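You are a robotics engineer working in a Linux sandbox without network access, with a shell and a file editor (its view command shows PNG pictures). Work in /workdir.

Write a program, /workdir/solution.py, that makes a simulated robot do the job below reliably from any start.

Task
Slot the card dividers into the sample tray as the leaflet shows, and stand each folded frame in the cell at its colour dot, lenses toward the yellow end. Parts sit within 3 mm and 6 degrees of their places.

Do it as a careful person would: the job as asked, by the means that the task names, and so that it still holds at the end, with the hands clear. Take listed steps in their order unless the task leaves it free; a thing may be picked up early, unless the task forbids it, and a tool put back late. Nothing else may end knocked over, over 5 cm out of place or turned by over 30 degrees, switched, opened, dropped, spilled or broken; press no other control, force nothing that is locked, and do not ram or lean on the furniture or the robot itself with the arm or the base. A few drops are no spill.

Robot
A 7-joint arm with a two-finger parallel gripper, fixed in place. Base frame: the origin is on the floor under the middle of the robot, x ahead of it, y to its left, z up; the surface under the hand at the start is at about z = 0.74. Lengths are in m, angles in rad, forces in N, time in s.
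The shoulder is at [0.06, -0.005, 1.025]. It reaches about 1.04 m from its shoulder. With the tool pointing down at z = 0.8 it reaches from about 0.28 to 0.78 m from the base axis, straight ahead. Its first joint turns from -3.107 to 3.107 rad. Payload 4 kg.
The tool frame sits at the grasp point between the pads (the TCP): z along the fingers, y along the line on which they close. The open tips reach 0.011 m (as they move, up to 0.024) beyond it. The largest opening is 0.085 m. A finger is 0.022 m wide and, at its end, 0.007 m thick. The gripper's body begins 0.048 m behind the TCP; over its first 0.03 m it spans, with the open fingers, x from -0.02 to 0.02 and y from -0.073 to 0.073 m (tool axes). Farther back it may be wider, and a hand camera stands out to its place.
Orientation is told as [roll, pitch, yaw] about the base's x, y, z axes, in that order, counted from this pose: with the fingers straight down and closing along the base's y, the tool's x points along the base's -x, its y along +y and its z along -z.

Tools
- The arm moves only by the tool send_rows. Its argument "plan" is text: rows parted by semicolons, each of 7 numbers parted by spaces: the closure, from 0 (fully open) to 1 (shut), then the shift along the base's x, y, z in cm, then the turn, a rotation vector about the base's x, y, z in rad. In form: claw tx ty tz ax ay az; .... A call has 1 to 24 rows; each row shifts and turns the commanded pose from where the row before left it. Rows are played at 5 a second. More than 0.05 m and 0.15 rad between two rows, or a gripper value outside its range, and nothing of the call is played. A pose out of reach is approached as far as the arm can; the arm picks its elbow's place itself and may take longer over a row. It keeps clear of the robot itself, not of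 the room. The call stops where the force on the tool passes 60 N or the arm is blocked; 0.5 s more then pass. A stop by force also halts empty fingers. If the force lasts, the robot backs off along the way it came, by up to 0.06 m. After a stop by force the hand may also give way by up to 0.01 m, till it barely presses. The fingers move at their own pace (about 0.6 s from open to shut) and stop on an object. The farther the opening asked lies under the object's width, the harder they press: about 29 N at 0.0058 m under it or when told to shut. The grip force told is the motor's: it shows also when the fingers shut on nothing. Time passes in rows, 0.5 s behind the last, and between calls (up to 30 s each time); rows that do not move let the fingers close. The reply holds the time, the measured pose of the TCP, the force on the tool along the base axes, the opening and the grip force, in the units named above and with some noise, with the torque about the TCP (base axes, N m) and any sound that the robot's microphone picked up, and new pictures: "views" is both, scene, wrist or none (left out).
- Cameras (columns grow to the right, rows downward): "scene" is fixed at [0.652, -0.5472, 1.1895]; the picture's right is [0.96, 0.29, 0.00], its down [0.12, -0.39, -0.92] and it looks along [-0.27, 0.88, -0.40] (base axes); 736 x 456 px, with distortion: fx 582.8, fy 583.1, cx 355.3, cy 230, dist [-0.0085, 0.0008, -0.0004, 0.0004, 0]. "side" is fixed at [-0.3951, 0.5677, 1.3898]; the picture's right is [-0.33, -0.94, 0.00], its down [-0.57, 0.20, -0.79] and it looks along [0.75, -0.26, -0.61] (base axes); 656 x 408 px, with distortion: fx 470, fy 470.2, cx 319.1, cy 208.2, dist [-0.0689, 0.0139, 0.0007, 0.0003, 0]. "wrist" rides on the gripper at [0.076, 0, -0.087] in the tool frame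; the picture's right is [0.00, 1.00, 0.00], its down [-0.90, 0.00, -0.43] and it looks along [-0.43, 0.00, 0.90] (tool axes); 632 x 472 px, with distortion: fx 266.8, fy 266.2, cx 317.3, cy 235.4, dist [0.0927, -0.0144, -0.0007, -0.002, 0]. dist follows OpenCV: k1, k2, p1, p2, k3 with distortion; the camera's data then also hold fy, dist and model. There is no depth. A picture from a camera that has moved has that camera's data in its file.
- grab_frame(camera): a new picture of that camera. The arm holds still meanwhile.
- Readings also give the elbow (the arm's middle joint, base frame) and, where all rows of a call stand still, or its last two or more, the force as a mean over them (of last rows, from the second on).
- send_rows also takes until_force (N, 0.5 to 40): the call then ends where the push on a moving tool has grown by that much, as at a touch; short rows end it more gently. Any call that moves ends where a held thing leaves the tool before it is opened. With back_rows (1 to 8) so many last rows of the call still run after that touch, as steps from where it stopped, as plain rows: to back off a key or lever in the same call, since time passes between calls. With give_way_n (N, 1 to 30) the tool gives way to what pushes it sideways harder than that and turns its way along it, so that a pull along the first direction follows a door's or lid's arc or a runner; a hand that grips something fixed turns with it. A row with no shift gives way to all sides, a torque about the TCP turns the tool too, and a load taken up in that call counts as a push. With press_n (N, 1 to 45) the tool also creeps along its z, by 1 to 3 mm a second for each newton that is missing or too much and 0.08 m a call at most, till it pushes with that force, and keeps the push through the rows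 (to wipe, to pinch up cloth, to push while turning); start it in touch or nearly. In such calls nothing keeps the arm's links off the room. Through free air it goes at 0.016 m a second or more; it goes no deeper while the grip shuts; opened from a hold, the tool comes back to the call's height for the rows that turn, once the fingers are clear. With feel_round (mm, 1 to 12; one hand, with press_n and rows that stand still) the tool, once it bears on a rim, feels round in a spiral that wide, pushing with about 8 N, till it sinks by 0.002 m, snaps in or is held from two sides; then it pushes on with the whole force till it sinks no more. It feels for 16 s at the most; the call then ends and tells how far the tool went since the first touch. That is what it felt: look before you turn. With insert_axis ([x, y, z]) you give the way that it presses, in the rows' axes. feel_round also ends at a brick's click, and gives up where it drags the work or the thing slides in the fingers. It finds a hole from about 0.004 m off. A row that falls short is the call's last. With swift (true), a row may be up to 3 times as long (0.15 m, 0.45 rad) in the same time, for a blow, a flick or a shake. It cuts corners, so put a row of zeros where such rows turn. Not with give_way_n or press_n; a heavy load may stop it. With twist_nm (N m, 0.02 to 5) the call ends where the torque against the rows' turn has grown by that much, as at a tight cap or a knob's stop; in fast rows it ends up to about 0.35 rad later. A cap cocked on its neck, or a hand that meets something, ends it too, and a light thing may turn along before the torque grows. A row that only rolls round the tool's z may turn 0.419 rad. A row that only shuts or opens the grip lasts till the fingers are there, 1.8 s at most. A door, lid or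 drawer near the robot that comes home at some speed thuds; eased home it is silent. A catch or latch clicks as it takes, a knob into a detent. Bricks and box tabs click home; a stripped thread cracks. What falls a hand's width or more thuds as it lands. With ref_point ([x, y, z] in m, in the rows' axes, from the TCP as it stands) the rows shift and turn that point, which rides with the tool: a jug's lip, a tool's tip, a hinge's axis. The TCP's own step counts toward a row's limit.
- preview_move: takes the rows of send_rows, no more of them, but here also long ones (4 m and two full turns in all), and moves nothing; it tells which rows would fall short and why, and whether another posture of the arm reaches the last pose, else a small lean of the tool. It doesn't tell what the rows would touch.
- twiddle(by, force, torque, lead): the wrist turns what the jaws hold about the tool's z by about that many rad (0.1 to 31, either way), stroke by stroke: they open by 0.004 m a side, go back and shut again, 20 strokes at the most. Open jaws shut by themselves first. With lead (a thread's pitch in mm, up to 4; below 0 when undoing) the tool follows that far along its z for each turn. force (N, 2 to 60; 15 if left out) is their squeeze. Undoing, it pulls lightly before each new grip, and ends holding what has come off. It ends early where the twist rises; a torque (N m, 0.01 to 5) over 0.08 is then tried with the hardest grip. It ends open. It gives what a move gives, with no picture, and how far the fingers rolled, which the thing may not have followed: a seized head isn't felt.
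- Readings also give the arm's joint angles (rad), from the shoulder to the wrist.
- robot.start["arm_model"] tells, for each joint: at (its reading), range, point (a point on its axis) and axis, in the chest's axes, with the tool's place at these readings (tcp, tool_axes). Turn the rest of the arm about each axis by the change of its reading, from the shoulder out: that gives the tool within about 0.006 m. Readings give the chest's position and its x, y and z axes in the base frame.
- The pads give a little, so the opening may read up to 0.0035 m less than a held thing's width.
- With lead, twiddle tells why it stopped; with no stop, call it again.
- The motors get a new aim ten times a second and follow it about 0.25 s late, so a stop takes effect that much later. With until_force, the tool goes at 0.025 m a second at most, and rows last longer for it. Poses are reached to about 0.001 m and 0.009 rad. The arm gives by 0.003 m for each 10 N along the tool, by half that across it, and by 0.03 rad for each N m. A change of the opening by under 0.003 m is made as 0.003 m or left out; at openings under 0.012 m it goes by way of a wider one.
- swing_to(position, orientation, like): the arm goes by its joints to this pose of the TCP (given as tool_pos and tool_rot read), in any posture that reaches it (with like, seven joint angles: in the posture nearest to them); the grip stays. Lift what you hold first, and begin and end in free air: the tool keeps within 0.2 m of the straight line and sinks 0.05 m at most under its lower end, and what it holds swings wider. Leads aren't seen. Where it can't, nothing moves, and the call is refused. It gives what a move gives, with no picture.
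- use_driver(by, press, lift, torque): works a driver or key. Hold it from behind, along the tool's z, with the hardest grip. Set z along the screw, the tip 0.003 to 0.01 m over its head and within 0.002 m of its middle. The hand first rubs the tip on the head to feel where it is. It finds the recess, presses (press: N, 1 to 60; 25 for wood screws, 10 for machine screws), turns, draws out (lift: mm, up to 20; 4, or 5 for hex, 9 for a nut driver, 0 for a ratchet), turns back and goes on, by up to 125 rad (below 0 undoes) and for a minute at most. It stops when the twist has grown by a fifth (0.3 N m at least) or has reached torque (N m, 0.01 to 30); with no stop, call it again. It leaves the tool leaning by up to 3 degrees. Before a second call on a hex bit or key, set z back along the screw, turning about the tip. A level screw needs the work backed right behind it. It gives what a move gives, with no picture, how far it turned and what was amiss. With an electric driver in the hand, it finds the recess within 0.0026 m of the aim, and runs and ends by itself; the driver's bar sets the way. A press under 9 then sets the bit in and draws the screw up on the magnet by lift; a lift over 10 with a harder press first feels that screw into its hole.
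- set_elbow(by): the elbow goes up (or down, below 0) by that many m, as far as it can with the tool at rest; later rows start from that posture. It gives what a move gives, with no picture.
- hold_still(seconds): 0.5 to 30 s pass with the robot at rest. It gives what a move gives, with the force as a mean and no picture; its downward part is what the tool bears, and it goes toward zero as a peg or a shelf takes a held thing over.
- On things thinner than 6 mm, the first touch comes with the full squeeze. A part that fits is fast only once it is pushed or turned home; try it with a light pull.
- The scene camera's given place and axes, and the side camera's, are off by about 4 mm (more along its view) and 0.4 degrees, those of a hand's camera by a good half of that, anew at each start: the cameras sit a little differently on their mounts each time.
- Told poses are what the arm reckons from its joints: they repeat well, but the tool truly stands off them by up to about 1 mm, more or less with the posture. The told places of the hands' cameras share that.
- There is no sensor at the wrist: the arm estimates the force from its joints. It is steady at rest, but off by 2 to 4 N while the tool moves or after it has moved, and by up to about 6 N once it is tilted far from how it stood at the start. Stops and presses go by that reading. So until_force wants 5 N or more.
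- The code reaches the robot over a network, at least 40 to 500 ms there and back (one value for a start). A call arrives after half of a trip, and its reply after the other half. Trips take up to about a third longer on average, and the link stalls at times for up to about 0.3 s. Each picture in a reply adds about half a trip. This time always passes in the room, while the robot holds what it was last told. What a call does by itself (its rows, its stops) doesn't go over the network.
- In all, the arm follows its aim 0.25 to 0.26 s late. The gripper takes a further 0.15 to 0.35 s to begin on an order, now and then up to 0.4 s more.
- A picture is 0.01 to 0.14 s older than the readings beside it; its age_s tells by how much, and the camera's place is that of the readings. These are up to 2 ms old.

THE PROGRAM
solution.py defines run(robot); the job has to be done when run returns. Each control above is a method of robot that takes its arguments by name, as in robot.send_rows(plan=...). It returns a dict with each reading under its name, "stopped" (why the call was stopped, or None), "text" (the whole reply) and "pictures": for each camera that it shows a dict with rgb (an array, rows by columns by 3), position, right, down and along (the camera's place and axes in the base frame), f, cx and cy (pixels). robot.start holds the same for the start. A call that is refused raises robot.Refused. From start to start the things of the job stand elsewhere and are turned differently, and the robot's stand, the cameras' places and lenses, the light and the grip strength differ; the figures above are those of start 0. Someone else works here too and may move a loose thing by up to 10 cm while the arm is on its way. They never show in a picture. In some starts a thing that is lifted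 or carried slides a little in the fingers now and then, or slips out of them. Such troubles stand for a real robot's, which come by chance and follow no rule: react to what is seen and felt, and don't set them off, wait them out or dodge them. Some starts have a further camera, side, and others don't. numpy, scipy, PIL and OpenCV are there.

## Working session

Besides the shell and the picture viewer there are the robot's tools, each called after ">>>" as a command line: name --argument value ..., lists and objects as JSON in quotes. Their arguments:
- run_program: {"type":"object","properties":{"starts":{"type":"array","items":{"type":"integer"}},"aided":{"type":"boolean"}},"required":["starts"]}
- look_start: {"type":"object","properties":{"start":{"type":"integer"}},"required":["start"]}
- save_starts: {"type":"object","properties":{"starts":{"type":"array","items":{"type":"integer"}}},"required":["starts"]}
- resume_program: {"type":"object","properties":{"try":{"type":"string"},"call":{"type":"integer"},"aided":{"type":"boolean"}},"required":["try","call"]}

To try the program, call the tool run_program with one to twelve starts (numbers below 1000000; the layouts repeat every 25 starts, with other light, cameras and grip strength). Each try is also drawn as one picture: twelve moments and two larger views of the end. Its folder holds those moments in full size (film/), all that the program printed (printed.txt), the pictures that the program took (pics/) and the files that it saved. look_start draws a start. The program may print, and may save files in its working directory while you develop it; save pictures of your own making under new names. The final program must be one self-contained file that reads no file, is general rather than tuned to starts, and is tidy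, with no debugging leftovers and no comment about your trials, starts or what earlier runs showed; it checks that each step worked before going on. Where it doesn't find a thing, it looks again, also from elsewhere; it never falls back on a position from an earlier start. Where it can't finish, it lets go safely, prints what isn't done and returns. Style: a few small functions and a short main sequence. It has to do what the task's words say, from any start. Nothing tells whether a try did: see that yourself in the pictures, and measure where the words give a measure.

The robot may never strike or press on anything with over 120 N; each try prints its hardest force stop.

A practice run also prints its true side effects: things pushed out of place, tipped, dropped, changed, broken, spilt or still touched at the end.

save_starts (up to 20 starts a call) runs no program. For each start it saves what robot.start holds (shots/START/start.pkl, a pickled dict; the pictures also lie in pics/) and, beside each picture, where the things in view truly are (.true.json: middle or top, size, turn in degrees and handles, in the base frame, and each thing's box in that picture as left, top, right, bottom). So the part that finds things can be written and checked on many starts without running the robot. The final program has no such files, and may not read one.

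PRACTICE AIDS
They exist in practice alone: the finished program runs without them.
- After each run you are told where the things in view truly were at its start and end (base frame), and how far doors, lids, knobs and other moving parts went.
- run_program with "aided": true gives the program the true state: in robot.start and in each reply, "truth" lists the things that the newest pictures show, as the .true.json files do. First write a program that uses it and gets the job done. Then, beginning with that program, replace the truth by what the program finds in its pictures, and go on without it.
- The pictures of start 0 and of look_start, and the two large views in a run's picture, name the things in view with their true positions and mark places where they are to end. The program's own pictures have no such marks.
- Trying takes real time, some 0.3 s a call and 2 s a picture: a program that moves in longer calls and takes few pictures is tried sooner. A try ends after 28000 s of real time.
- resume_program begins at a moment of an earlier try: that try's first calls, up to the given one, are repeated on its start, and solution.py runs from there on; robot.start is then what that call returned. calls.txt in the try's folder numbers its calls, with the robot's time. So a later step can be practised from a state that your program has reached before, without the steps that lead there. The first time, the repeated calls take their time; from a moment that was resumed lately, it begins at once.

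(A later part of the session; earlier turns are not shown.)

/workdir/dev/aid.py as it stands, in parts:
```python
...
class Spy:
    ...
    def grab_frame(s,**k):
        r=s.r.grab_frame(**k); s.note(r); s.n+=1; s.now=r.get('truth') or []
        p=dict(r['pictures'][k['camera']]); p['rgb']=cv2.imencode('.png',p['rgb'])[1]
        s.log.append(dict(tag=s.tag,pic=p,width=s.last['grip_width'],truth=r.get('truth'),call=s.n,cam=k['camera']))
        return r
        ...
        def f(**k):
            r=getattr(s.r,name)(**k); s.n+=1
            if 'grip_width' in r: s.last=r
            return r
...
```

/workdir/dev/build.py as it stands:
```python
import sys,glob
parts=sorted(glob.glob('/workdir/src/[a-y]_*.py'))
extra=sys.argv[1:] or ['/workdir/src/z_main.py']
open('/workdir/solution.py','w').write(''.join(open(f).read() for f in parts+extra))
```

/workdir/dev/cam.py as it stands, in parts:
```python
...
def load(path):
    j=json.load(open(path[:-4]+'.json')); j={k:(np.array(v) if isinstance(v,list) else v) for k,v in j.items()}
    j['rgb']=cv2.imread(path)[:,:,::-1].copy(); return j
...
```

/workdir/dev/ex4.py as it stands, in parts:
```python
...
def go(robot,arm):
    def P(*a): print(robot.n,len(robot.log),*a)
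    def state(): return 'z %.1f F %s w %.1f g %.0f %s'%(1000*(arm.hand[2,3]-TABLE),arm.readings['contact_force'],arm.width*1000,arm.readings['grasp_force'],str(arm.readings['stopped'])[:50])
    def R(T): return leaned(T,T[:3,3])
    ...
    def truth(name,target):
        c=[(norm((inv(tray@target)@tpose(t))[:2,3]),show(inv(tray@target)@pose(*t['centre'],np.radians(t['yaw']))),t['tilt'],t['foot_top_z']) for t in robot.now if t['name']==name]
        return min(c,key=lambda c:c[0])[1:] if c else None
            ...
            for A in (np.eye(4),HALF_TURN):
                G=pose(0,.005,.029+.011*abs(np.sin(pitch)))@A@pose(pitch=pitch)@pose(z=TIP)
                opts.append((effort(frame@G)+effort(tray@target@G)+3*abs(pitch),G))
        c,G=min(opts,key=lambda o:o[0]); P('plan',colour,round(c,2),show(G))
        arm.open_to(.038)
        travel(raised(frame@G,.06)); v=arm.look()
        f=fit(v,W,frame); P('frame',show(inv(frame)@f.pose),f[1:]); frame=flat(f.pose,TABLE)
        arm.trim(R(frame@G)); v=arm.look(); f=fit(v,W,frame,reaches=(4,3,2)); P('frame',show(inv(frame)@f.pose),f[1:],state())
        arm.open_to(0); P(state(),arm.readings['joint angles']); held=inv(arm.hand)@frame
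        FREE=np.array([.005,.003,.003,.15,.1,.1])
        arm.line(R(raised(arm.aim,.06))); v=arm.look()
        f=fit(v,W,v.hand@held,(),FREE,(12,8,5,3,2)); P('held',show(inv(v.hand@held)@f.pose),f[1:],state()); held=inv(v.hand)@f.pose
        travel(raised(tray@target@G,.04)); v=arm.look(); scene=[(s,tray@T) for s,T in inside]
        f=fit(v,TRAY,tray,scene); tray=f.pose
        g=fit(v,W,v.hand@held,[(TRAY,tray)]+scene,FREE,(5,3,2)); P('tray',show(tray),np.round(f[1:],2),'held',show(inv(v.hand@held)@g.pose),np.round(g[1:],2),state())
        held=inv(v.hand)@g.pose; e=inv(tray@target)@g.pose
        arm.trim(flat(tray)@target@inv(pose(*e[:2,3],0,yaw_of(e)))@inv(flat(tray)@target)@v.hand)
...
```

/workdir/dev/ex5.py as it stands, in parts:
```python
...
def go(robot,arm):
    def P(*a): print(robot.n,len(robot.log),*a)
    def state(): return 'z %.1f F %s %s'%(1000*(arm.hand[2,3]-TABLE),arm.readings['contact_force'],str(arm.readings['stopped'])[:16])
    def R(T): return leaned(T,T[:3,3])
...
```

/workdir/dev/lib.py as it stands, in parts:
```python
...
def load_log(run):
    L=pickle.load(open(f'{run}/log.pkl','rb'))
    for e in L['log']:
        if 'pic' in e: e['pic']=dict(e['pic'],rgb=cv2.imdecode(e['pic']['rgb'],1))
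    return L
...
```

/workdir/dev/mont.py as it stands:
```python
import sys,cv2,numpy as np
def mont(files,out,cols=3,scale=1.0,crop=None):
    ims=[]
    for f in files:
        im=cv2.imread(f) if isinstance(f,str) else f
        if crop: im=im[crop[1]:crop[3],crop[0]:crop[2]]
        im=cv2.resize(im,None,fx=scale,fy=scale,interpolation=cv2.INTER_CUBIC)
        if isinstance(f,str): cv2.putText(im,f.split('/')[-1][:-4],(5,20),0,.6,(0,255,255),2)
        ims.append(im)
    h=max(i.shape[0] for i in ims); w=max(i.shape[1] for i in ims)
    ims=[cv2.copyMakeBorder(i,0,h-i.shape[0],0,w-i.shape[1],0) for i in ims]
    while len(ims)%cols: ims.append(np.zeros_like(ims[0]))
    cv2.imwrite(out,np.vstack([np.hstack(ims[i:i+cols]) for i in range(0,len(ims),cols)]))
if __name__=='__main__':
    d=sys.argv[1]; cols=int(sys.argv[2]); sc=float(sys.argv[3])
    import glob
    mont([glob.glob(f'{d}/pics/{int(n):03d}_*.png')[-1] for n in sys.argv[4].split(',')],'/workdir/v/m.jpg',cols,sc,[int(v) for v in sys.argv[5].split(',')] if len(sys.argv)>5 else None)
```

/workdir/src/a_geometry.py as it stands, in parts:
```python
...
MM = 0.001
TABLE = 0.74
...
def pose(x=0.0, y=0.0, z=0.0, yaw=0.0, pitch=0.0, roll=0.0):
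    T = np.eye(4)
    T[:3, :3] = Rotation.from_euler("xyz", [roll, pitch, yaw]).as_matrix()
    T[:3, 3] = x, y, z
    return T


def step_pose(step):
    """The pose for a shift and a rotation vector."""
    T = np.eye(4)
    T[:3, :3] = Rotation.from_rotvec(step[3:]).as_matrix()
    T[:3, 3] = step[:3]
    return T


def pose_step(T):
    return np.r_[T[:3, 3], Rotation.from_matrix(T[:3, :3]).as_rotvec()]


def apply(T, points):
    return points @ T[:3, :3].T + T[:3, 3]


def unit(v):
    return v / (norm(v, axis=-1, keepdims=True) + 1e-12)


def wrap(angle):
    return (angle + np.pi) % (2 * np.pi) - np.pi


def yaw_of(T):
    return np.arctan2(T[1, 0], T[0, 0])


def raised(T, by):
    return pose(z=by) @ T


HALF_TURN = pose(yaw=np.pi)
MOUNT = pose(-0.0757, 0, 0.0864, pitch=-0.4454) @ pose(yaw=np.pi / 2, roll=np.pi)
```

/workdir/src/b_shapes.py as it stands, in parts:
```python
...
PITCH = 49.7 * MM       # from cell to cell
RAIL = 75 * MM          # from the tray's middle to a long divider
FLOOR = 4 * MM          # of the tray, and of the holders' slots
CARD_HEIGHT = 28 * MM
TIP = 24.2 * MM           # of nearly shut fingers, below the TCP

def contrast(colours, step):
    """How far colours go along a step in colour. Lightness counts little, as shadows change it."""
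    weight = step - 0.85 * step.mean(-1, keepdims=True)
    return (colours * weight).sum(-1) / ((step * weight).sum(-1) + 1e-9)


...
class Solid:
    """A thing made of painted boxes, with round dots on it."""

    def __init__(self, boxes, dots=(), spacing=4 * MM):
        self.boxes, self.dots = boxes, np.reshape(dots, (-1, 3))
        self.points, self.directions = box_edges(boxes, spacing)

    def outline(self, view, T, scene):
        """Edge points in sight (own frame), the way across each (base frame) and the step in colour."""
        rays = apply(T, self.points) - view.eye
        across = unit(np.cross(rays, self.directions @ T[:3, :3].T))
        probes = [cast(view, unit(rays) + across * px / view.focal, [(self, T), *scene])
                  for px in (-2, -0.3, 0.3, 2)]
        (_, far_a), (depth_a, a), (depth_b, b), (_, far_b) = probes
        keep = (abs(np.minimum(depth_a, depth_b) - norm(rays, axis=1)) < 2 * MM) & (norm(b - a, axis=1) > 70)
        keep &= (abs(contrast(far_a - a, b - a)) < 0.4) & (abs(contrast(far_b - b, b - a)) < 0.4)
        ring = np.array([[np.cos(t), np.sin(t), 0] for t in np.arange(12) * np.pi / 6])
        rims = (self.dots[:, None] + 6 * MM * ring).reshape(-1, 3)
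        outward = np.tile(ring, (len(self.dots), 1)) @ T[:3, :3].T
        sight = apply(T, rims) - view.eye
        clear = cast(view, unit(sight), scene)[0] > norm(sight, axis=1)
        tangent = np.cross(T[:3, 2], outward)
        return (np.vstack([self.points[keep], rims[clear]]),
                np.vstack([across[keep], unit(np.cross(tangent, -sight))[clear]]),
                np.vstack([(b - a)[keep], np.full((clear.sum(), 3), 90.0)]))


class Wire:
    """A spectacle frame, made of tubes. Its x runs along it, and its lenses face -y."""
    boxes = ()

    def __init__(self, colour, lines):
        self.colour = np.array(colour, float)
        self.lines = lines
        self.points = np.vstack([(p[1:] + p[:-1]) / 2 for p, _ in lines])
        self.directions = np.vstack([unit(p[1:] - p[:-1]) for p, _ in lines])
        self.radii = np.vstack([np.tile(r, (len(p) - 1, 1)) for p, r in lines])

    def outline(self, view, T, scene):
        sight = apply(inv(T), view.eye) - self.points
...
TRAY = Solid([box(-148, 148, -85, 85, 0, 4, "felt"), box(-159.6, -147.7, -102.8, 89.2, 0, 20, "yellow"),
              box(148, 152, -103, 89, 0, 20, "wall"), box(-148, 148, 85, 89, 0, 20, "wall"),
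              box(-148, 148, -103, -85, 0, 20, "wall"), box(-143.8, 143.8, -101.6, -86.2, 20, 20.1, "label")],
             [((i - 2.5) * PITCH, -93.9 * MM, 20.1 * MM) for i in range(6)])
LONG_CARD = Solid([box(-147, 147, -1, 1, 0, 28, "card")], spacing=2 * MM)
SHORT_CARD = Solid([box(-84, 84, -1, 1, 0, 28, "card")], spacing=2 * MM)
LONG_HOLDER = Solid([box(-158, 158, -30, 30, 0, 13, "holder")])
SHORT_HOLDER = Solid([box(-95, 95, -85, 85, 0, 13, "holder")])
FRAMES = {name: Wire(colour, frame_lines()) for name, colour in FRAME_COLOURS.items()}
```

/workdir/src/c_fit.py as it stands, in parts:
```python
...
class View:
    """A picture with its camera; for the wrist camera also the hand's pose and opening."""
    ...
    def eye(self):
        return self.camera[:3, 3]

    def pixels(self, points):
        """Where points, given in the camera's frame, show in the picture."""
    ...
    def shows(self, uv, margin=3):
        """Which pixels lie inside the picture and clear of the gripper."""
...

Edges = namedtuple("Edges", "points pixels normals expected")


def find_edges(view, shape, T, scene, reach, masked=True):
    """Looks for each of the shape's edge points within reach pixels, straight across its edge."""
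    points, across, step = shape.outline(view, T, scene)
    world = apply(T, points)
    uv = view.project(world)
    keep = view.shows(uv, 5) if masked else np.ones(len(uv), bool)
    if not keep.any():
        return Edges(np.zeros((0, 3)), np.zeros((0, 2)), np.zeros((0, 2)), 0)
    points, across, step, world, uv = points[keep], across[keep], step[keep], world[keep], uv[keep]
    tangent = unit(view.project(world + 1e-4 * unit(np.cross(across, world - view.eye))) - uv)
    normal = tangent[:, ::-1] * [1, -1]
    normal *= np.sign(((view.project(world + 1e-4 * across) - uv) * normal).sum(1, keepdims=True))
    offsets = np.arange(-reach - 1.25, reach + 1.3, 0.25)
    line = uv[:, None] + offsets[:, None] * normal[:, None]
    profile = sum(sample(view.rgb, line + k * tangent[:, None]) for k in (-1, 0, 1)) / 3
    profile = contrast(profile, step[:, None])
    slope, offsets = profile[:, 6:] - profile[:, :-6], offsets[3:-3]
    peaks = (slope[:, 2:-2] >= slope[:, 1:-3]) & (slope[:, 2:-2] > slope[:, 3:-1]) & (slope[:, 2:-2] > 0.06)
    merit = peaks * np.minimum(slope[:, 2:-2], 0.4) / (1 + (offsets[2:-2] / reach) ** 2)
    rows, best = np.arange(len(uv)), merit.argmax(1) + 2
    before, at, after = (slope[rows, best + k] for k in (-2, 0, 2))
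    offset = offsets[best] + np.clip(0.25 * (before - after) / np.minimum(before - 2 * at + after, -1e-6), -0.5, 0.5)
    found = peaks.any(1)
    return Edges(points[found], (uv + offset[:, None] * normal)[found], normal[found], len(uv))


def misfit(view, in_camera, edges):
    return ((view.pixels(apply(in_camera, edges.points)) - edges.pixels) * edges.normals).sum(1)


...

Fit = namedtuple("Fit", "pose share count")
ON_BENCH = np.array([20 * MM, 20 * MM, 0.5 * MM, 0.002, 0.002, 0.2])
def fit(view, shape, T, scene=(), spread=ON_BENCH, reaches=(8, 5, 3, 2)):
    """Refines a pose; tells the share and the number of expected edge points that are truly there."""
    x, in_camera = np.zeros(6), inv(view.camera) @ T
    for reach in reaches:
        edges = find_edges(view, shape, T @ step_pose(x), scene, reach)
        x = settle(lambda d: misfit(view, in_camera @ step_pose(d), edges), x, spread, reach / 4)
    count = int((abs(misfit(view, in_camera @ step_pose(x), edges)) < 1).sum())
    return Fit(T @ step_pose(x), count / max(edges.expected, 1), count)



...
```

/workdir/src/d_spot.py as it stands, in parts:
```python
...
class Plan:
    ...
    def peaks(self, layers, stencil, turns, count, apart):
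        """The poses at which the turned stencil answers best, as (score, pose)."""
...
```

```bash
cd /workdir; python3 - <<'E'
import re
p='src/b_shapes.py'; s=open(p).read()
s=s.replace('''def contrast(colours, step):
    """How far colours go along a step in colour. Lightness counts little, as shadows change it."""
    weight = step - 0.85 * step.mean(-1, keepdims=True)
''','''def contrast(colours, step, lightness):
    """How far colours go along a step in colour, with that much weight on lightness."""
    weight = step - (1 - lightness) * step.mean(-1, keepdims=True)
''')
s=s.replace('''    """A thing made of painted boxes, with round dots on it."""
''','''    """A thing made of painted boxes, with round dots on it."""
    lightness = 0.15    # counts little on its edges, as shadows lie beside them
''')
s=s.replace('''        keep &= (abs(contrast(far_a - a, b - a)) < 0.4) & (abs(contrast(far_b - b, b - a)) < 0.4)
''','''        keep &= (abs(contrast(np.array([far_a - a, far_b - b]), b - a, self.lightness)) < 0.4).all(0)
''')
s=s.replace('''    boxes = ()

''','''    boxes, lightness = (), 1.0

''')
open(p,'w').write(s)
p='src/c_fit.py'; s=open(p).read()
s=s.replace("profile = contrast(profile, step[:, None])","profile = contrast(profile, step[:, None], shape.lightness)")
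s=s.replace('''Edges = namedtuple("Edges", "points pixels normals expected")''','''Edges = namedtuple("Edges", "points pixels normals found crosswise")''')
s=s.replace('''def find_edges(view, shape, T, scene, reach, masked=True):''','''def find_edges(view, shape, T, scene, reach):''')
s=s.replace('''    keep = view.shows(uv, 5) if masked else np.ones(len(uv), bool)
    if not keep.any():
        return Edges(np.zeros((0, 3)), np.zeros((0, 2)), np.zeros((0, 2)), 0)
    points, across, step, world, uv = points[keep], across[keep], step[keep], world[keep], uv[keep]
''','''    keep = view.shows(uv, 5)
    points, across, step, world, uv = points[keep], across[keep], step[keep], world[keep], uv[keep]
    crosswise = abs(across @ T[:3, 0]) > abs(across @ T[:3, 1])
    if not keep.any():
        return Edges(points, uv, uv, crosswise, crosswise)
''')
s=s.replace('''    found = peaks.any(1)
    return Edges(points[found], (uv + offset[:, None] * normal)[found], normal[found], len(uv))
''','''    return Edges(points, uv + offset[:, None] * normal, normal, peaks.any(1), crosswise)
''')
s=s.replace('''    return ((view.pixels(apply(in_camera, edges.points)) - edges.pixels) * edges.normals).sum(1)
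''','''    return ((view.pixels(apply(in_camera, edges.points)) - edges.pixels) * edges.normals).sum(1) * edges.found
''')
s=s.replace('''Fit = namedtuple("Fit", "pose share count")''','''Fit = namedtuple("Fit", "pose share ends count")''')
s=s.replace('''    """Refines a pose; tells the share and the number of expected edge points that are truly there."""''','''    """Refines a pose; tells the share of expected edge points that are there, also of those across its x."""''')
s=s.replace('''    count = int((abs(misfit(view, in_camera @ step_pose(x), edges)) < 1).sum())
    return Fit(T @ step_pose(x), count / max(edges.expected, 1), count)

''','''    there = edges.found & (abs(misfit(view, in_camera @ step_pose(x), edges)) < 1)
    ends = there[edges.crosswise].sum() / max(edges.crosswise.sum(), 1)
    return Fit(T @ step_pose(x), there.sum() / max(len(there), 1), ends, there.sum())
''')
open(p,'w').write(s)

p='src/a_geometry.py'; s=open(p).read()
s=s.replace('''def raised(T, by):
    return pose(z=by) @ T
''','''def raised(T, by):
    return pose(z=by) @ T


def level(T, z):
    """The pose set upright at a height."""
    return pose(*T[:2, 3], z, yaw_of(T))
''')
open(p,'w').write(s)
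E
cat > src/e_arm.py <<'E'


# ---------------------------------------------------------------- the arm

SHOULDER = np.array([0.06, 0.0, 1.025])
WRIST = np.array([0, 0, 0.3095])    # the wrist's centre in the hand frame
REACH = 0.72                        # from the shoulder to the wrist
STROKE = 85.1 * MM
CRUISE = TABLE + 0.12
ROUGH = np.array([1.2, 1.2, 1.2, 12, 12, 12]) * MM


class Trouble(Exception):
    """A step did not work."""


class Slipped(Trouble):
    """The held thing left the fingers."""


def polar(T):
    """A hand pose as azimuth, radius, height, the wrist's turn from its middle, pitch and roll."""
    x, y, z = T[:3, 3] - [*SHOULDER[:2], 0]
    roll, pitch, yaw = Rotation.from_matrix(T[:3, :3]).as_euler("xyz")
    wrist = apply(T, WRIST) - SHOULDER
    azimuth = np.arctan2(y, x)
    aside = wrap(np.arctan2(wrist[1], wrist[0]) - azimuth)
    return np.array([azimuth, np.hypot(x, y), z, wrap(yaw - azimuth - aside + np.pi) + aside, pitch, roll])


def from_polar(azimuth, radius, z, turn, pitch=0.0, roll=0.0):
    x, y = SHOULDER[:2] + radius * np.array([np.cos(azimuth), np.sin(azimuth)])
    return pose(x, y, z, azimuth + turn - np.pi, pitch, roll)


def stretch(T):
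    return norm(apply(T, WRIST) - SHOULDER)


def effort(T):
    """How awkward a hand pose is: out of reach, or near the end of the wrist's turn."""
    return 100 * max(0, stretch(T) - REACH) + (polar(T)[3] / np.pi) ** 6


def leaned(T, depth=0.0):
    """The hand pose, leaned outward about a point that deep under the TCP just far enough to be in reach."""
    pivot = apply(T, np.array([0, 0, -depth]))
    axis = unit(np.cross(pivot - SHOULDER, [0, 0, 1]))
    for angle in np.radians(range(45)):
        lean = pose(*pivot) @ step_pose(np.r_[0, 0, 0, axis * angle]) @ pose(*-pivot) @ T
        if stretch(lean) <= REACH:
            break
    return lean


class Arm:
    """Moves the hand, and keeps the commanded pose, the newest readings and the camera's mount."""

    def __init__(self, robot):
        self.robot, self.readings = robot, robot.start
        self.aim, self.claw, self.mount, self.holding = self.hand, 0.0, MOUNT, False

    @property
    def hand(self):
        roll, pitch, yaw = self.readings["tool_rot"]
        return pose(*self.readings["tool_pos"], yaw, pitch, roll)

    @property
    def width(self):
        return self.readings["grip_width"]

    def play(self, poses, **options):
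        """Plays one row for each pose; tells whether the last one was reached."""
        for first in range(0, len(poses), 24):
            rows = []
            for T in poses[first:first + 24]:
                turn = Rotation.from_matrix(T[:3, :3] @ self.aim[:3, :3].T).as_rotvec()
                rows.append(" ".join(f"{v:.5f}" for v in (self.claw, *100 * (T - self.aim)[:3, 3], *turn)))
                self.aim = T
            self.readings = self.robot.send_rows(plan="; ".join(rows), **options)
            if self.readings["stopped"]:
                self.aim = self.hand
            if self.holding and self.width < 1 * MM:
                self.holding = False
                raise Slipped("it slipped out of the fingers")
            if self.readings["stopped"]:
                return False
        return True

    def line(self, *stops, step=0.03, **options):
        """Moves straight from pose to pose."""
        poses = [self.aim]
        for T in stops:
            start, whole = poses[-1], pose_step(inv(poses[-1]) @ T)
            count = int(max(norm(whole[:3]) / step, norm(whole[3:]) / 0.12)) + 1
            poses += [start @ step_pose(whole * (k + 1) / count) for k in range(count)]
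        return self.play(poses[1:], **options)

    def feel(self, *stops):
        """Moves gently from pose to pose, and stops at a touch."""
        return self.line(*stops, step=4 * MM, until_force=7)

    def lift(self, by):
        self.line(leaned(raised(self.aim, by)))

    def arc(self, *stops):
        """Moves round the shoulder through the poses, turning the wrist the way that its joint allows."""
        poses, start = [], polar(self.aim)
        for end in map(polar, stops):
            change = abs(end - start)
            length = norm([change[0] * max(start[1], end[1]), change[1], change[2]])
            count = int(max(length / 0.04, (change[0] + change[3:].sum()) / 0.14)) + 1
            poses += [from_polar(*p) for p in np.linspace(start, end, count + 1)[1:]]
            start = end
        if not self.play(poses):
            raise Trouble(f"the arm was stopped on its way: {self.readings['stopped']}")

    def travel(self, T):
        """Goes to a pose over the things on the bench, and on the near side of the leaflet."""
        start, end = polar(self.aim), polar(T)
        z, radius = max(start[2], end[2], CRUISE), min(start[1], end[1], 0.62)
        self.arc(leaned(raised(self.aim, z - start[2])), from_polar(start[0], radius, z, start[3]),
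                 from_polar(end[0], radius, z, end[3]), leaned(raised(T, z - end[2])), leaned(T))

    def trim(self, T, tolerance=ROUGH):
        """Moves to a pose in free air, and takes out what the arm is off by."""
        self.line(T)
        for _ in range(6):
            off = pose_step(inv(T) @ self.hand)
            if (abs(off) < tolerance).all():
                return
            self.line(self.aim @ step_pose(-0.7 * np.clip(off, -5 * ROUGH, 5 * ROUGH)))

    def swing(self, T):
        """Goes to a pose by the joints, into the posture with the elbow up."""
        azimuth, _, _, turn, _, _ = polar(T)
        self.readings = self.robot.swing_to(
            position=T[:3, 3].tolist(), orientation=Rotation.from_matrix(T[:3, :3]).as_euler("xyz").tolist(),
            like=[azimuth, 0.5, 0, 1.3, 0, 1.3, turn])
        self.aim = self.hand

    def open_to(self, width):
        self.claw, self.holding = 1 - width / STROKE, False
        self.play([self.aim])

    def grip(self, thinnest, thickest):
        """Shuts the fingers, and checks that what they hold is as thick as it should be."""
        before = self.width
        self.open_to(0)
        if not thinnest < self.width < thickest:
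            self.open_to(before)
            self.lift(0.06)
            raise Trouble("the fingers missed it")
        self.holding = True

    def look(self):
        return View(self.robot.grab_frame(camera="wrist")["pictures"]["wrist"], self.mount, self.width)
E
cat > src/f_bench.py <<'E'


# ---------------------------------------------------------------- where things are

SHAPES = {"tray": TRAY, "long holder": LONG_HOLDER, "short holder": SHORT_HOLDER, **FRAMES}
SURVEY_HEIGHT = 1.08


class Bench:
    """Keeps the things' poses and the cards in them, and looks for a thing that is not where it was."""

    def __init__(self, arm):
        self.arm, self.poses = arm, {}
        self.cards = {"tray": [], "long holder": [(LONG_CARD, pose(0, y, FLOOR)) for y in LONG_SLOTS],
                      "short holder": [(SHORT_CARD, pose(0, y, FLOOR)) for y in SHORT_SLOTS]}

    def scene(self, name):
        """A tray or holder with its cards."""
        T = self.poses[name]
        return [(SHAPES[name], T)] + [(card, T @ place) for card, place in self.cards[name]]

    def survey(self, radius=0.55, turn=np.pi / 2):
        """Pictures of the whole bench, from above the leaflet."""
        arm, views = self.arm, []
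        azimuths = np.radians(range(-40, 105, 18))
        arm.travel(from_polar(polar(arm.aim)[0], radius, SURVEY_HEIGHT, turn))
        for azimuth in azimuths:
            arm.arc(from_polar(azimuth, radius, SURVEY_HEIGHT, turn))
            views.append(arm.look())
        return views

    def search(self, names, attempt=0):
        """Looks for things, from another side at each attempt."""
        radius, turn = ((0.55, np.pi / 2), (0.6, -np.pi / 2), (0.5, 0))[attempt % 3]
        for name in names:
            self.poses.pop(name, None)
        self.poses.update(spot(self.survey(radius, turn), names, self.poses))

    def measure(self, name, view, others=()):
        """Fits a thing near its last pose; tells whether it is there."""
        cards = self.scene(name)[1:] if name in self.cards else []
        found = fit(view, SHAPES[name], level(self.poses[name], TABLE), [*cards, *others])
        there = found.share > 0.55 and found.ends > 0.4 and found.count > 30
        if there:
            self.poses[name] = level(found.pose, TABLE)
        return there

    def visit(self, name, stance, held=None):
        """Takes the hand to a pose given in a thing's frame, and measures the thing from there."""
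        for attempt in range(4):
            if name in self.poses:
                self.arm.travel(self.poses[name] @ stance)
                view = self.arm.look()
                if self.measure(name, view, [(held[0], view.hand @ held[1])] if held else []):
                    return view
            if attempt < 3:
                self.search([name], attempt)
        raise Trouble(f"the {name} was not found")

    def calibrate(self):
        """Finds the camera's true mount over the tray."""
        arm, views = self.arm, []
        azimuth, radius = polar(self.poses["tray"])[:2]
        for turn in (1.7, 0, -1.7):
            arm.travel(from_polar(azimuth, min(radius, 0.62), TABLE + 0.2, turn))
            views.append(arm.look())
        arm.mount, tray = calibrate(views, self.poses["tray"])
        self.poses["tray"] = level(tray, TABLE)
E
cat > src/g_cards.py <<'E'


# ---------------------------------------------------------------- the dividers

Divider = namedtuple("Divider", "name shape holder seats")
DIVIDERS = [Divider(f"long divider {n + 1}", LONG_CARD, "long holder", [pose(0, y, FLOOR, np.pi)])
            for n, y in enumerate((RAIL, -RAIL))]
DIVIDERS += [Divider(f"short divider {n + 1}", SHORT_CARD, "short holder",
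                     [pose((n - 2) * PITCH, 0, FLOOR, yaw) for yaw in (np.pi / 2, -np.pi / 2)]) for n in range(5)]
WALL = 16 * MM      # from the tray's floor to its rim
IN_SLOT = np.array([3, 2, 0.3, 3, 2, 8]) * MM
IN_FINGERS = np.array([5, 2, 0.5, 5, 5, 10]) * MM
UNSEATED = np.array([2, 1, 10, 30, 60, 5]) * MM


def half_length(card):
    return card.boxes[0][1][0]


def card_grip(card, pitch=0.0, tips=11.5 * MM):
    """The hand in a card's frame, where the camera looks straight down on the card's end."""
    return pose(87 * MM - half_length(card), 0, tips + 11 * MM * np.sin(pitch), pitch=pitch) @ pose(z=TIP)


def take_card(bench, divider):
    """Takes the next card from its holder; gives its pose in the hand, and the seat that suits it."""
    arm, card, holder = bench.arm, divider.shape, divider.holder
    if not bench.cards[holder]:
        raise Trouble("its holder is empty")
    arm.open_to(20 * MM)
    options = [(bench.cards[holder][0][1] @ flip, card_grip(card, pitch), seat, 3 * pitch)
               for pitch in np.radians(range(0, 26, 2)) for flip in (np.eye(4), HALF_TURN) for seat in divider.seats]
    slot, grip, seat, _ = min(options, key=lambda o: effort(raised(bench.poses[holder] @ o[0] @ o[1], 0.02))
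                              + effort(bench.poses["tray"] @ o[2] @ o[1]) + o[3])
    bench.visit(holder, raised(slot @ grip, 0.07))
    arm.trim(leaned(raised(bench.poses[holder] @ slot @ grip, 0.025)))
    found = fit(arm.look(), card, bench.poses[holder] @ slot, bench.scene(holder)[:1], IN_SLOT, (5, 3, 2))
    if found.share < 0.35:
        bench.cards[holder].append(bench.cards[holder].pop(0))
        raise Trouble("no card showed in the holder's slot")
    held = pinch_card(arm, level(found.pose, TABLE + FLOOR), grip)
    bench.cards[holder].pop(0)
    arm.lift(0.05)
    return held, seat


def pinch_card(arm, T, grip):
    arm.trim(leaned(T @ grip, TIP))
    arm.grip(1 * MM, 4 * MM)
    return inv(arm.hand) @ T


def tilted(card, along, z):
    """A card over its seat, with the end under the camera that high and the other end higher."""
    return pose(along - half_length(card), 0, z, pitch=np.radians(-2)) @ pose(half_length(card))


def insert_card(bench, card, held, seat):
    """Lines the held card up with its seat, lowers it in and lets go."""
    arm = bench.arm
    hover = tilted(card, 2 * MM, WALL + 5 * MM) if card is LONG_CARD else pose(z=CARD_HEIGHT + 4 * MM)
    view = bench.visit("tray", seat @ pose(0.04, 0, 0.06) @ inv(held), (card, held))
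    for reaches in ((14, 8, 4, 2), (3, 2)):
        found = fit(view, card, view.hand @ held, bench.scene("tray"), IN_FINGERS, reaches)
        held = inv(view.hand) @ found.pose
        over = leaned(bench.poses["tray"] @ seat @ hover @ inv(held), -held[2, 3])
        if len(reaches) > 2:
            arm.line(over)
            view = arm.look()
            bench.measure("tray", view, [(card, view.hand @ held)])
    arm.trim(over, np.array([0.35, 0.65, 1.2, 12, 6, 5]) * MM)
    upright = bench.poses["tray"] @ seat
    start = arm.aim

    def at(T):
        return upright @ T @ inv(hover) @ inv(upright) @ start

    if card is LONG_CARD:
        arm.feel(at(tilted(card, 2 * MM, 10 * MM)), at(tilted(card, -1.5 * MM, 10 * MM)),
                 at(pose(-1.5 * MM, 0, 8 * MM)))
    else:
        arm.feel(at(pose(z=0.5 * MM)))
    arm.open_to(13 * MM)
    arm.lift(0.05)


def inspect_card(bench, card, seat):
    """The card's fit in the tray's frame, seen from its side."""
    stances = [seat @ pose(yaw=yaw) @ pose(-0.03, 0, 0.1) for yaw in (np.pi / 2, -np.pi / 2)]
    view = bench.visit("tray", min(stances, key=lambda s: effort(bench.poses["tray"] @ s) - 2 * inward(s, seat)))
    tray, end = bench.poses["tray"], half_length(card)
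    guesses = [pose(z=(a + b) / 2, pitch=(a - b) / 2 / end) for a in (0, 15 * MM) for b in (0, 15 * MM)]
    found = max((fit(view, card, tray @ seat @ guess, bench.scene("tray"), UNSEATED, (6, 4, 2)) for guess in guesses),
                key=lambda f: f.share)
    return found._replace(pose=inv(tray) @ found.pose)


def inward(stance, seat):
    return 0


def place_divider(bench, divider):
    card = divider.shape
    held, seat = take_card(bench, divider)
    for _ in range(4):
        insert_card(bench, card, held, seat)
        found = inspect_card(bench, card, seat)
        ends = apply(inv(seat) @ found.pose, np.array([[-1, 0, 0], [1, 0, 0]]) * half_length(card))
        if found.share < 0.4:
            raise Trouble("it does not show in its slots")
        if ends[:, 2].max() < 2.5 * MM:
            bench.cards["tray"].append((card, seat))
            return
        T, grip = bench.poses["tray"] @ found.pose, card_grip(card, tips=18 * MM)
        bench.arm.travel(raised(T @ grip, 0.03))
        held = pinch_card(bench.arm, T, grip)
        bench.arm.lift(0.05)
    bench.arm.open_to(13 * MM)
    raise Trouble("it does not go home")
E
cat > src/h_frames.py <<'E'


# ---------------------------------------------------------------- the frames

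LOOSE = np.array([5, 3, 3, 150, 100, 100]) * MM
FLIPS = (np.eye(4), HALF_TURN)


def cell(index):
    """A frame's place in the tray, with its lenses toward the yellow end."""
    return pose((index - 2.5) * PITCH - 7.3 * MM, 0, FLOOR, -np.pi / 2)


def frame_grip(flip, pitch, roll):
    """The hand in a frame's frame, with one finger before the bridge and one behind the temples."""
    lean = pose(pitch=pitch, roll=roll)
    return pose(0, 5 * MM, 32 * MM) @ flip @ lean @ pose(z=TIP - 8 * MM)


def take_frame(bench, colour, target):
    """Takes a frame so that the hand can reach the target with it; gives its pose in the hand."""
    arm, shape = bench.arm, FRAMES[colour]
    options = [(flip, pitch, roll) for flip in FLIPS for pitch in np.radians(range(-16, 29, 2))
               for roll in np.radians(range(-24, 25, 3))]
    grip = frame_grip(*min(options, key=lambda o: effort(bench.poses[colour] @ frame_grip(*o))
                           + effort(target @ frame_grip(*o[:2], 0)) + 2.5 * o[1] ** 2 + 5 * o[2] ** 2))
    arm.open_to(42 * MM)
    bench.visit(colour, raised(grip, 0.06))
    arm.trim(leaned(bench.poses[colour] @ grip))
    arm.grip(19 * MM, 31 * MM)
    held = inv(arm.hand) @ bench.poses[colour]
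    arm.lift(0.06)
    return held_frame(arm.look(), shape, held, ())


def held_frame(view, shape, held, scene):
    """Measures how a frame sits in the fingers, which may have set it square to them."""
    roll, pitch, yaw = Rotation.from_matrix(held[:3, :3]).as_euler("xyz")
    square = held @ pose(0, 5 * MM, 32 * MM) @ pose(roll=-roll) @ pose(0, -5 * MM, -32 * MM)
    found = max((fit(view, shape, view.hand @ guess, scene, LOOSE, (12, 8, 5, 3, 2)) for guess in (held, square)),
                key=lambda f: f.share)
    return inv(view.hand) @ found.pose


def place_frame(bench, colour, index):
    arm, shape, place = bench.arm, FRAMES[colour], cell(index)
    held = take_frame(bench, colour, bench.poses["tray"] @ place)
    view = bench.visit("tray", raised(place @ inv(held), 0.045))
    held = held_frame(view, shape, held, bench.scene("tray"))
    arm.trim(raised(bench.poses["tray"] @ place @ inv(held), 0.033), np.array([0.7, 0.7, 1.2, 12, 12, 12]) * MM)
    arm.feel(raised(arm.aim, -0.0335))
    arm.open_to(arm.width + 6 * MM)
    arm.lift(0.06)
    view = arm.look()
    bench.measure("tray", view)
    found = fit(view, shape, bench.poses["tray"] @ place, bench.scene("tray"))
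    off = pose_step(inv(bench.poses["tray"] @ place) @ found.pose)
    if found.share < 0.4 or norm(off[:2]) > 2.4 * MM or abs(off[5]) > 0.08:
        raise Trouble("it is not at its place")
E
cat > src/z_main.py <<'E'


# ---------------------------------------------------------------- the job

def attempt(bench, name, step, *arguments):
    try:
        step(bench, *arguments)
    except Trouble as trouble:
        print(f"{name}: {trouble}")
        bench.arm.lift(0.03)
        bench.arm.look()


def run(robot):
    arm = Arm(robot)
    bench = Bench(arm)
    arm.line(raised(arm.hand, SURVEY_HEIGHT - arm.hand[2, 3]))
    arm.swing(from_polar(polar(arm.hand)[0], 0.5, SURVEY_HEIGHT, np.pi / 2))
    bench.search(list(SHAPES))
    bench.calibrate()
    for divider in DIVIDERS:
        attempt(bench, divider.name, place_divider, divider)
    for index, colour in enumerate(FRAMES):
        attempt(bench, colour, place_frame, colour, index)
    arm.travel(from_polar(polar(bench.poses["tray"])[0], 0.5, TABLE + 0.2, 0))
    arm.open_to(STROKE)
    arm.look()
E
sed -i 's/^CARD_HEIGHT = 28 \* MM/CARD_HEIGHT = 28 * MM\nLONG_SLOTS, SHORT_SLOTS = np.array([19, -19]) * MM, np.array([72, 36, 0, -36, -72]) * MM    # in the holders/' src/b_shapes.py
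python3 - <<'E'
import json
T=json.load(open('/workdir/shots/0/pics/000_wrist.true.json'))
print(T.keys()); print([t for t in T['things'] if 'frame' in t['name']][:2])
import sys; sys.path.insert(0,'/workdir/dev')
from lib import *
L=load_log('/workdir/runs/005_start10')
for t in L['truth']: print({k:v for k,v in t.items() if k!='box'})
E
```

```text
dict_keys(['time_s', 'things'])
[{'name': 'sample frame', 'centre': [0.668, 0.261, 0.761], 'size': [0.137, 0.013, 0.043], 'yaw': -145.0, 'tilt': 0, 'foot_top_z': [0.74, 0.783], 'box': [336, 254, 381, 314]}, {'name': 'sample frame', 'centre': [0.433, 0.104, 0.761], 'size': [0.137, 0.013, 0.043], 'yaw': -148.0, 'tilt': 0, 'foot_top_z': [0.74, 0.783], 'box': [217, 91, 286, 189]}]
{'name': 'leaflet', 'centre': [0.876, -0.105, 0.873], 'size': [0.42, 0.193, 0.265], 'yaw': -89.0, 'tilt': 0, 'foot_top_z': [0.74, 1.005]}
{'name': 'odds tin', 'centre': [0.365, 0.233, 0.749], 'size': [0.052, 0.052, 0.018], 'yaw': -96.0, 'tilt': 0, 'foot_top_z': [0.74, 0.758]}
{'name': 'short divider holder', 'centre': [0.615, 0.258, 0.746], 'size': [0.17, 0.19, 0.013], 'yaw': -109.0, 'tilt': 0, 'foot_top_z': [0.74, 0.753]}
{'name': 'sample tray', 'centre': [0.556, -0.029, 0.75], 'size': [0.312, 0.192, 0.02], 'yaw': -88.0, 'tilt': 0, 'foot_top_z': [0.74, 0.76]}
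{'name': 'long card divider', 'centre': [0.345, -0.019, 0.758], 'size': [0.294, 0.002, 0.028], 'yaw': -103.0, 'tilt': 0, 'foot_top_z': [0.744, 0.772]}
{'name': 'long card divider', 'centre': [0.382, -0.028, 0.758], 'size': [0.294, 0.002, 0.028], 'yaw': -103.0, 'tilt': 0, 'foot_top_z': [0.744, 0.772]}
{'name': 'short card divider', 'centre': [0.638, 0.326, 0.758], 'size': [0.168, 0.002, 0.028], 'yaw': -19.0, 'tilt': 0, 'foot_top_z': [0.744, 0.772]}
{'name': 'short card divider', 'centre': [0.627, 0.292, 0.758], 'size': [0.168, 0.002, 0.028], 'yaw': -19.0, 'tilt': 0, 'foot_top_z': [0.744, 0.772]}
{'name': 'short card divider', 'centre': [0.615, 0.258, 0.758], 'size': [0.168, 0.002, 0.028], 'yaw': -19.0, 'tilt': 0, 'foot_top_z': [0.744, 0.772]}
{'name': 'short card divider', 'centre': [0.603, 0.224, 0.758], 'size': [0.168, 0.002, 0.028], 'yaw': -19.0, 'tilt': 0, 'foot_top_z': [0.744, 0.772]}
{'name': 'short card divider', 'centre': [0.592, 0.19, 0.758], 'size': [0.168, 0.002, 0.028], 'yaw': -19.0, 'tilt': 0, 'foot_top_z': [0.744, 0.772]}
{'name': 'sample frame', 'centre': [0.655, -0.351, 0.761], 'size': [0.137, 0.013, 0.043], 'yaw': 174.0, 'tilt': 0, 'foot_top_z': [0.74, 0.783]}
{'name': 'sample frame', 'centre': [0.378, -0.268, 0.761], 'size': [0.137, 0.013, 0.043], 'yaw': -151.0, 'tilt': 0, 'foot_top_z': [0.74, 0.783]}
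{'name': 'sample frame', 'centre': [0.731, -0.471, 0.761], 'size': [0.137, 0.013, 0.043], 'yaw': -119.0, 'tilt': 0, 'foot_top_z': [0.74, 0.783]}
{'name': 'sample frame', 'centre': [0.506, -0.496, 0.761], 'size': [0.137, 0.013, 0.043], 'yaw': 76.0, 'tilt': 0, 'foot_top_z': [0.74, 0.783]}
{'name': 'sample frame', 'centre': [0.684, -0.273, 0.761], 'size': [0.137, 0.013, 0.043], 'yaw': -164.0, 'tilt': 0, 'foot_top_z': [0.74, 0.783]}
{'name': 'sample frame', 'centre': [0.479, -0.37, 0.761], 'size': [0.137, 0.013, 0.043], 'yaw': -163.0, 'tilt': 0, 'foot_top_z': [0.74, 0.783]}
{'name': 'long divider holder', 'centre': [0.364, -0.024, 0.746], 'size': [0.316, 0.06, 0.013], 'yaw': -103.0, 'tilt': 0, 'foot_top_z': [0.74, 0.753]}
{'name': 'steel test ball', 'centre': [0.365, 0.233, 0.752], 'size': [0.016, 0.016, 0.016], 'yaw': -96.0, 'tilt': 0, 'foot_top_z': [0.744, 0.76]}
```

```bash
cd /workdir; cat > dev/aid.py <<'E'

# ================= development harness
import pickle,sys,traceback
np.set_printoptions(suppress=True,linewidth=200,precision=2)
def show(T): return np.r_[T[:3,3]*1000,np.degrees(Rotation.from_matrix(T[:3,:3]).as_euler('xyz'))]
LOG=[]; SPY=None
def P(*a): LOG.append(' '.join(str(x) for x in (SPY.n,len(SPY.log)-1,*a)))
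def stack(): return '/'.join(f.name for f in traceback.extract_stack() if f.name in WATCH)
WATCH=set('survey search calibrate visit take_card pinch_card insert_card inspect_card take_frame held_frame place_frame trim feel grip open_to lift travel attempt_ put_frame recover_frame recover_card check_all'.split())
class Spy:
    def __init__(s,robot):
        s.r=robot; s.start=robot.start; s.Refused=robot.Refused; s.log=[]; s.truth={}; s.last=robot.start; s.note(robot.start); s.n=0; s.now=[]; s.moves=[]
    def note(s,r):
        for t in r.get('truth') or []:
            if 'centre' in t and 'size' in t:
                for k in list(s.truth):
                    if k[0]==t['name'] and norm(np.subtract(k[1],t['centre']))<.012: del s.truth[k]
                s.truth[(t['name'],tuple(t['centre']))]=t
    def get(s,n): return [t for t in s.truth.values() if t['name']==n]
    def grab_frame(s,**k):
        r=s.r.grab_frame(**k); s.note(r); s.n+=1; s.now=r.get('truth') or []
        p=dict(r['pictures'][k['camera']]); p['rgb']=cv2.imencode('.png',p['rgb'])[1]
        s.log.append(dict(tag=stack(),pic=p,width=s.last['grip_width'],truth=r.get('truth'),call=s.n,cam=k['camera']))
        return r
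    def __getattr__(s,name):
        def f(**k):
            r=getattr(s.r,name)(**k); s.n+=1
            if 'grip_width' in r:
                s.last=r; tag=stack()
                s.moves.append((s.n,tag,{k:r[k] for k in ('time_s','tool_pos','tool_rot','contact_force','grip_width','grasp_force','stopped','joint angles')}))
                if r['stopped'] or tag.endswith('feel') or tag.endswith('grip/open_to') or 'sound' in r['text'] or 'thud' in r['text']:
                    P(tag,'z %.1f F %s w %.1f %s'%(1000*(r['tool_pos'][2]-TABLE),r['contact_force'],r['grip_width']*1000,str(r['stopped'])[:110]),r.get('sound',''))
            return r
        return f
def tpose(t):
    T=pose(*t['centre'][:2],TABLE,np.radians(t['yaw']))
    if t['name']=='sample tray': T=T@pose(.004,.007)
    if t['name']=='short divider holder': T=T@pose(yaw=np.pi/2)
    if 'card' in t['name']: T=raised(T,t['foot_top_z'][0]-TABLE)
    if t['name']=='sample frame': T=raised(T,t['foot_top_z'][0]-TABLE)
    return T
NAMES={id(TRAY):('tray','sample tray'),id(LONG_CARD):('lcard','long card divider'),id(SHORT_CARD):('scard','short card divider'),id(LONG_HOLDER):('lhold','long divider holder'),id(SHORT_HOLDER):('shold','short divider holder'),**{id(w):(c,'sample frame') for c,w in FRAMES.items()}}
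_fit=fit
def fit(view,shape,T,*a,**k):
    f=_fit(view,shape,T,*a,**k); nm,tn=NAMES.get(id(shape),('?','?'))
    c=[t for t in SPY.now if t['name']==tn]; e=''
    if c:
        t=min(c,key=lambda t:norm((tpose(t)-f.pose)[:3,3])); d=show(inv(f.pose)@tpose(t)); e='true %.1f %.1f %.1f yaw %.1f tilt %d'%(*d[:3],(d[5]+90)%180-90,t['tilt'])
    SPY.log[-1].setdefault('fits',[]).append((nm,T,f.pose,f.share,f.ends,f.count))
    if 'survey' not in stack() and not stack().endswith('search'): P(stack(),nm,'%.2f %.2f %d'%f[1:],'d',show(inv(T)@f.pose),e)
    return f
_print=print
def print(*a): P('PRINT',*a); _print(SPY.n,len(SPY.log)-1,*a)
_Bench=Bench.__init__
def _init(self,arm):
    global BENCH_; BENCH_=self; _Bench(self,arm)
Bench.__init__=_init
_search=Bench.search
def _s(self,names,*a):
    if SPY.n>5: print('SEARCH',names,*a)
    return _search(self,names,*a)
Bench.search=_s
_ins=insert_card
def insert_card(bench,card,held,seat):
    P('INSERT',NAMES[id(card)][0],show(seat)[:2]); return _ins(bench,card,held,seat)
_run=run
def run(robot):
    global SPY; SPY=Spy(robot)
    try: _run(SPY)
    finally:
        _print('inserts',sum('INSERT' in l for l in LOG),'pics',len(SPY.log),'calls',SPY.n,'time',SPY.last['time_s'])
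        open('log.txt','w').write('\n'.join(LOG)+'\n')
        pickle.dump(dict(log=SPY.log,truth=list(SPY.truth.values()),mount=BENCH_.arm.mount,moves=SPY.moves,start=SPY.start.get('truth'),poses=BENCH_.poses),open('log.pkl','wb'))
E
cat > dev/cheat.py <<'E'

LAST={}
def spot(views,names,known):
    seen={}
    for e in SPY.log[-len(views):]:
        for t in e['truth']:
            if 'centre' in t: seen[(t['name'],tuple(np.round(t['centre'],2)))]=t
    get=lambda n:[t for t in seen.values() if t['name']==n]
    out={}
    for n,tn in (('tray','sample tray'),('long holder','long divider holder'),('short holder','short divider holder')):
        if get(tn): out[n]=tpose(get(tn)[0])
    if not LAST:
        F=[t for t in SPY.start['truth'] if t['name']=='sample frame']; assert len(F)==6
        LAST.update({c:tpose(t) for c,t in zip(FRAMES,F)})
    F=[tpose(t) for t in get('sample frame') if t['tilt']<10]
    ref=[known.get(c,LAST[c]) for c in FRAMES]
    i,j=linear_sum_assignment(np.array([[min(norm((a-b)[:2,3]),.15) for b in F] for a in ref]))
    for a,b in zip(i,j): out[list(FRAMES)[a]]=level(F[b],TABLE)
    return {n:out[n] for n in names if n in out}
E
python3 dev/build.py src/z_main.py dev/aid.py dev/cheat.py; python3 -c "import solution"
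```

```text
(no output)
```

>>> run_program --starts '[0]' --aided true

```text
start 0: the program ran to its end; ended at 624 s after 448 calls; force stops 0; side effects: none; picture: runs/009_start0/film.png
truly, at the start (base frame, m): sample tray middle [0.416, 0.397, 0.75], turned -42.0 degrees; long card divider middle [0.225, 0.283, 0.758], turned -41.0 degrees; long card divider middle [0.25, 0.312, 0.758], turned -41.0 degrees; short card divider middle [0.121, 0.648, 0.758], turned 45.0 degrees; short card divider middle [0.147, 0.623, 0.758], turned 45.0 degrees; short card divider middle [0.173, 0.597, 0.758], turned 45.0 degrees; short card divider middle [0.198, 0.572, 0.758], turned 45.0 degrees; short card divider middle [0.224, 0.547, 0.758], turned 45.0 degrees; sample frame middle [0.668, 0.261, 0.761], turned -145.0 degrees; sample frame middle [0.433, 0.104, 0.761], turned -148.0 degrees; sample frame middle [0.694, 0.167, 0.761], turned -138.0 degrees; sample frame middle [0.611, -0.003, 0.761], turned -158.0 degrees; sample frame middle [0.534, 0.228, 0.761], turned 52.0 degrees; sample frame middle [0.558, 0.125, 0.761], turned -142.0 degrees; left temple middle [0.52, 0.235, 0.766], turned to 8.0 degrees (shut 8.0, open 90.0); right temple middle [0.532, 0.234, 0.766], turned to 0.0 degrees (shut 0.0, open 90.0)
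truly, at the end (base frame, m): sample tray middle [0.417, 0.397, 0.75], turned -42.0 degrees; long card divider middle [0.373, 0.344, 0.758], turned 138.0 degrees; long card divider middle [0.473, 0.454, 0.758], turned 138.0 degrees; short card divider middle [0.35, 0.466, 0.758], turned 48.0 degrees; short card divider middle [0.148, 0.623, 0.758], turned 45.0 degrees; short card divider middle [0.423, 0.399, 0.758], turned 48.0 degrees; short card divider middle [0.46, 0.366, 0.758], turned 48.0 degrees; short card divider middle [0.496, 0.333, 0.758], turned 48.0 degrees; sample frame middle [0.668, 0.261, 0.761], turned -145.0 degrees; sample frame middle [0.364, 0.454, 0.765], turned -132.0 degrees; sample frame middle [0.4, 0.419, 0.765], turned -132.0 degrees; sample frame middle [0.438, 0.387, 0.765], turned -132.0 degrees; sample frame middle [0.474, 0.353, 0.765], turned -132.0 degrees; sample frame middle [0.558, 0.125, 0.761], turned -142.0 degrees; right temple middle [0.439, 0.38, 0.77], turned to 0.0 degrees (shut 0.0, open 90.0); right temple middle [0.401, 0.413, 0.77], turned to 0.0 degrees (shut 0.0, open 90.0)
truly, parts that move: left temple turns from 8 (shut) to 90 (open) degrees: 8 at the start, 8 to 8 on the way, 8 at the end; right temple turns from 0 (shut) to 90 (open) degrees: 0 at the start, 0 to 0 on the way, 0 at the end; right temple turns from 0 (shut) to 90 (open) degrees: 0 at the start, 0 to 0 on the way, 0 at the end; right temple turns from 0 (shut) to 90 (open) degrees: 0 at the start, 0 to 0 on the way, 0 at the end; right temple turns from 0 (shut) to 90 (open) degrees: 0 at the start, 0 to 0 on the way, 0 at the end; right temple turns from 0 (shut) to 90 (open) degrees: 0 at the start, 0 to 0 on the way, 0 at the end
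104 28 short divider 2: it slipped out of the fingers
169 45 SEARCH ['black'] 0
191 55 SEARCH ['black'] 1
213 65 SEARCH ['black'] 2
235 75 black: the black was not found
273 85 SEARCH ['blue'] 0
295 95 SEARCH ['blue'] 1
318 105 SEARCH ['blue'] 2
371 122 pink: it is not at its place
376 124 SEARCH ['green'] 0
398 134 SEARCH ['green'] 1
421 144 SEARCH ['green'] 2
443 154 green: the green was not found
inserts 6 pics 157 calls 448 time 623.4
```

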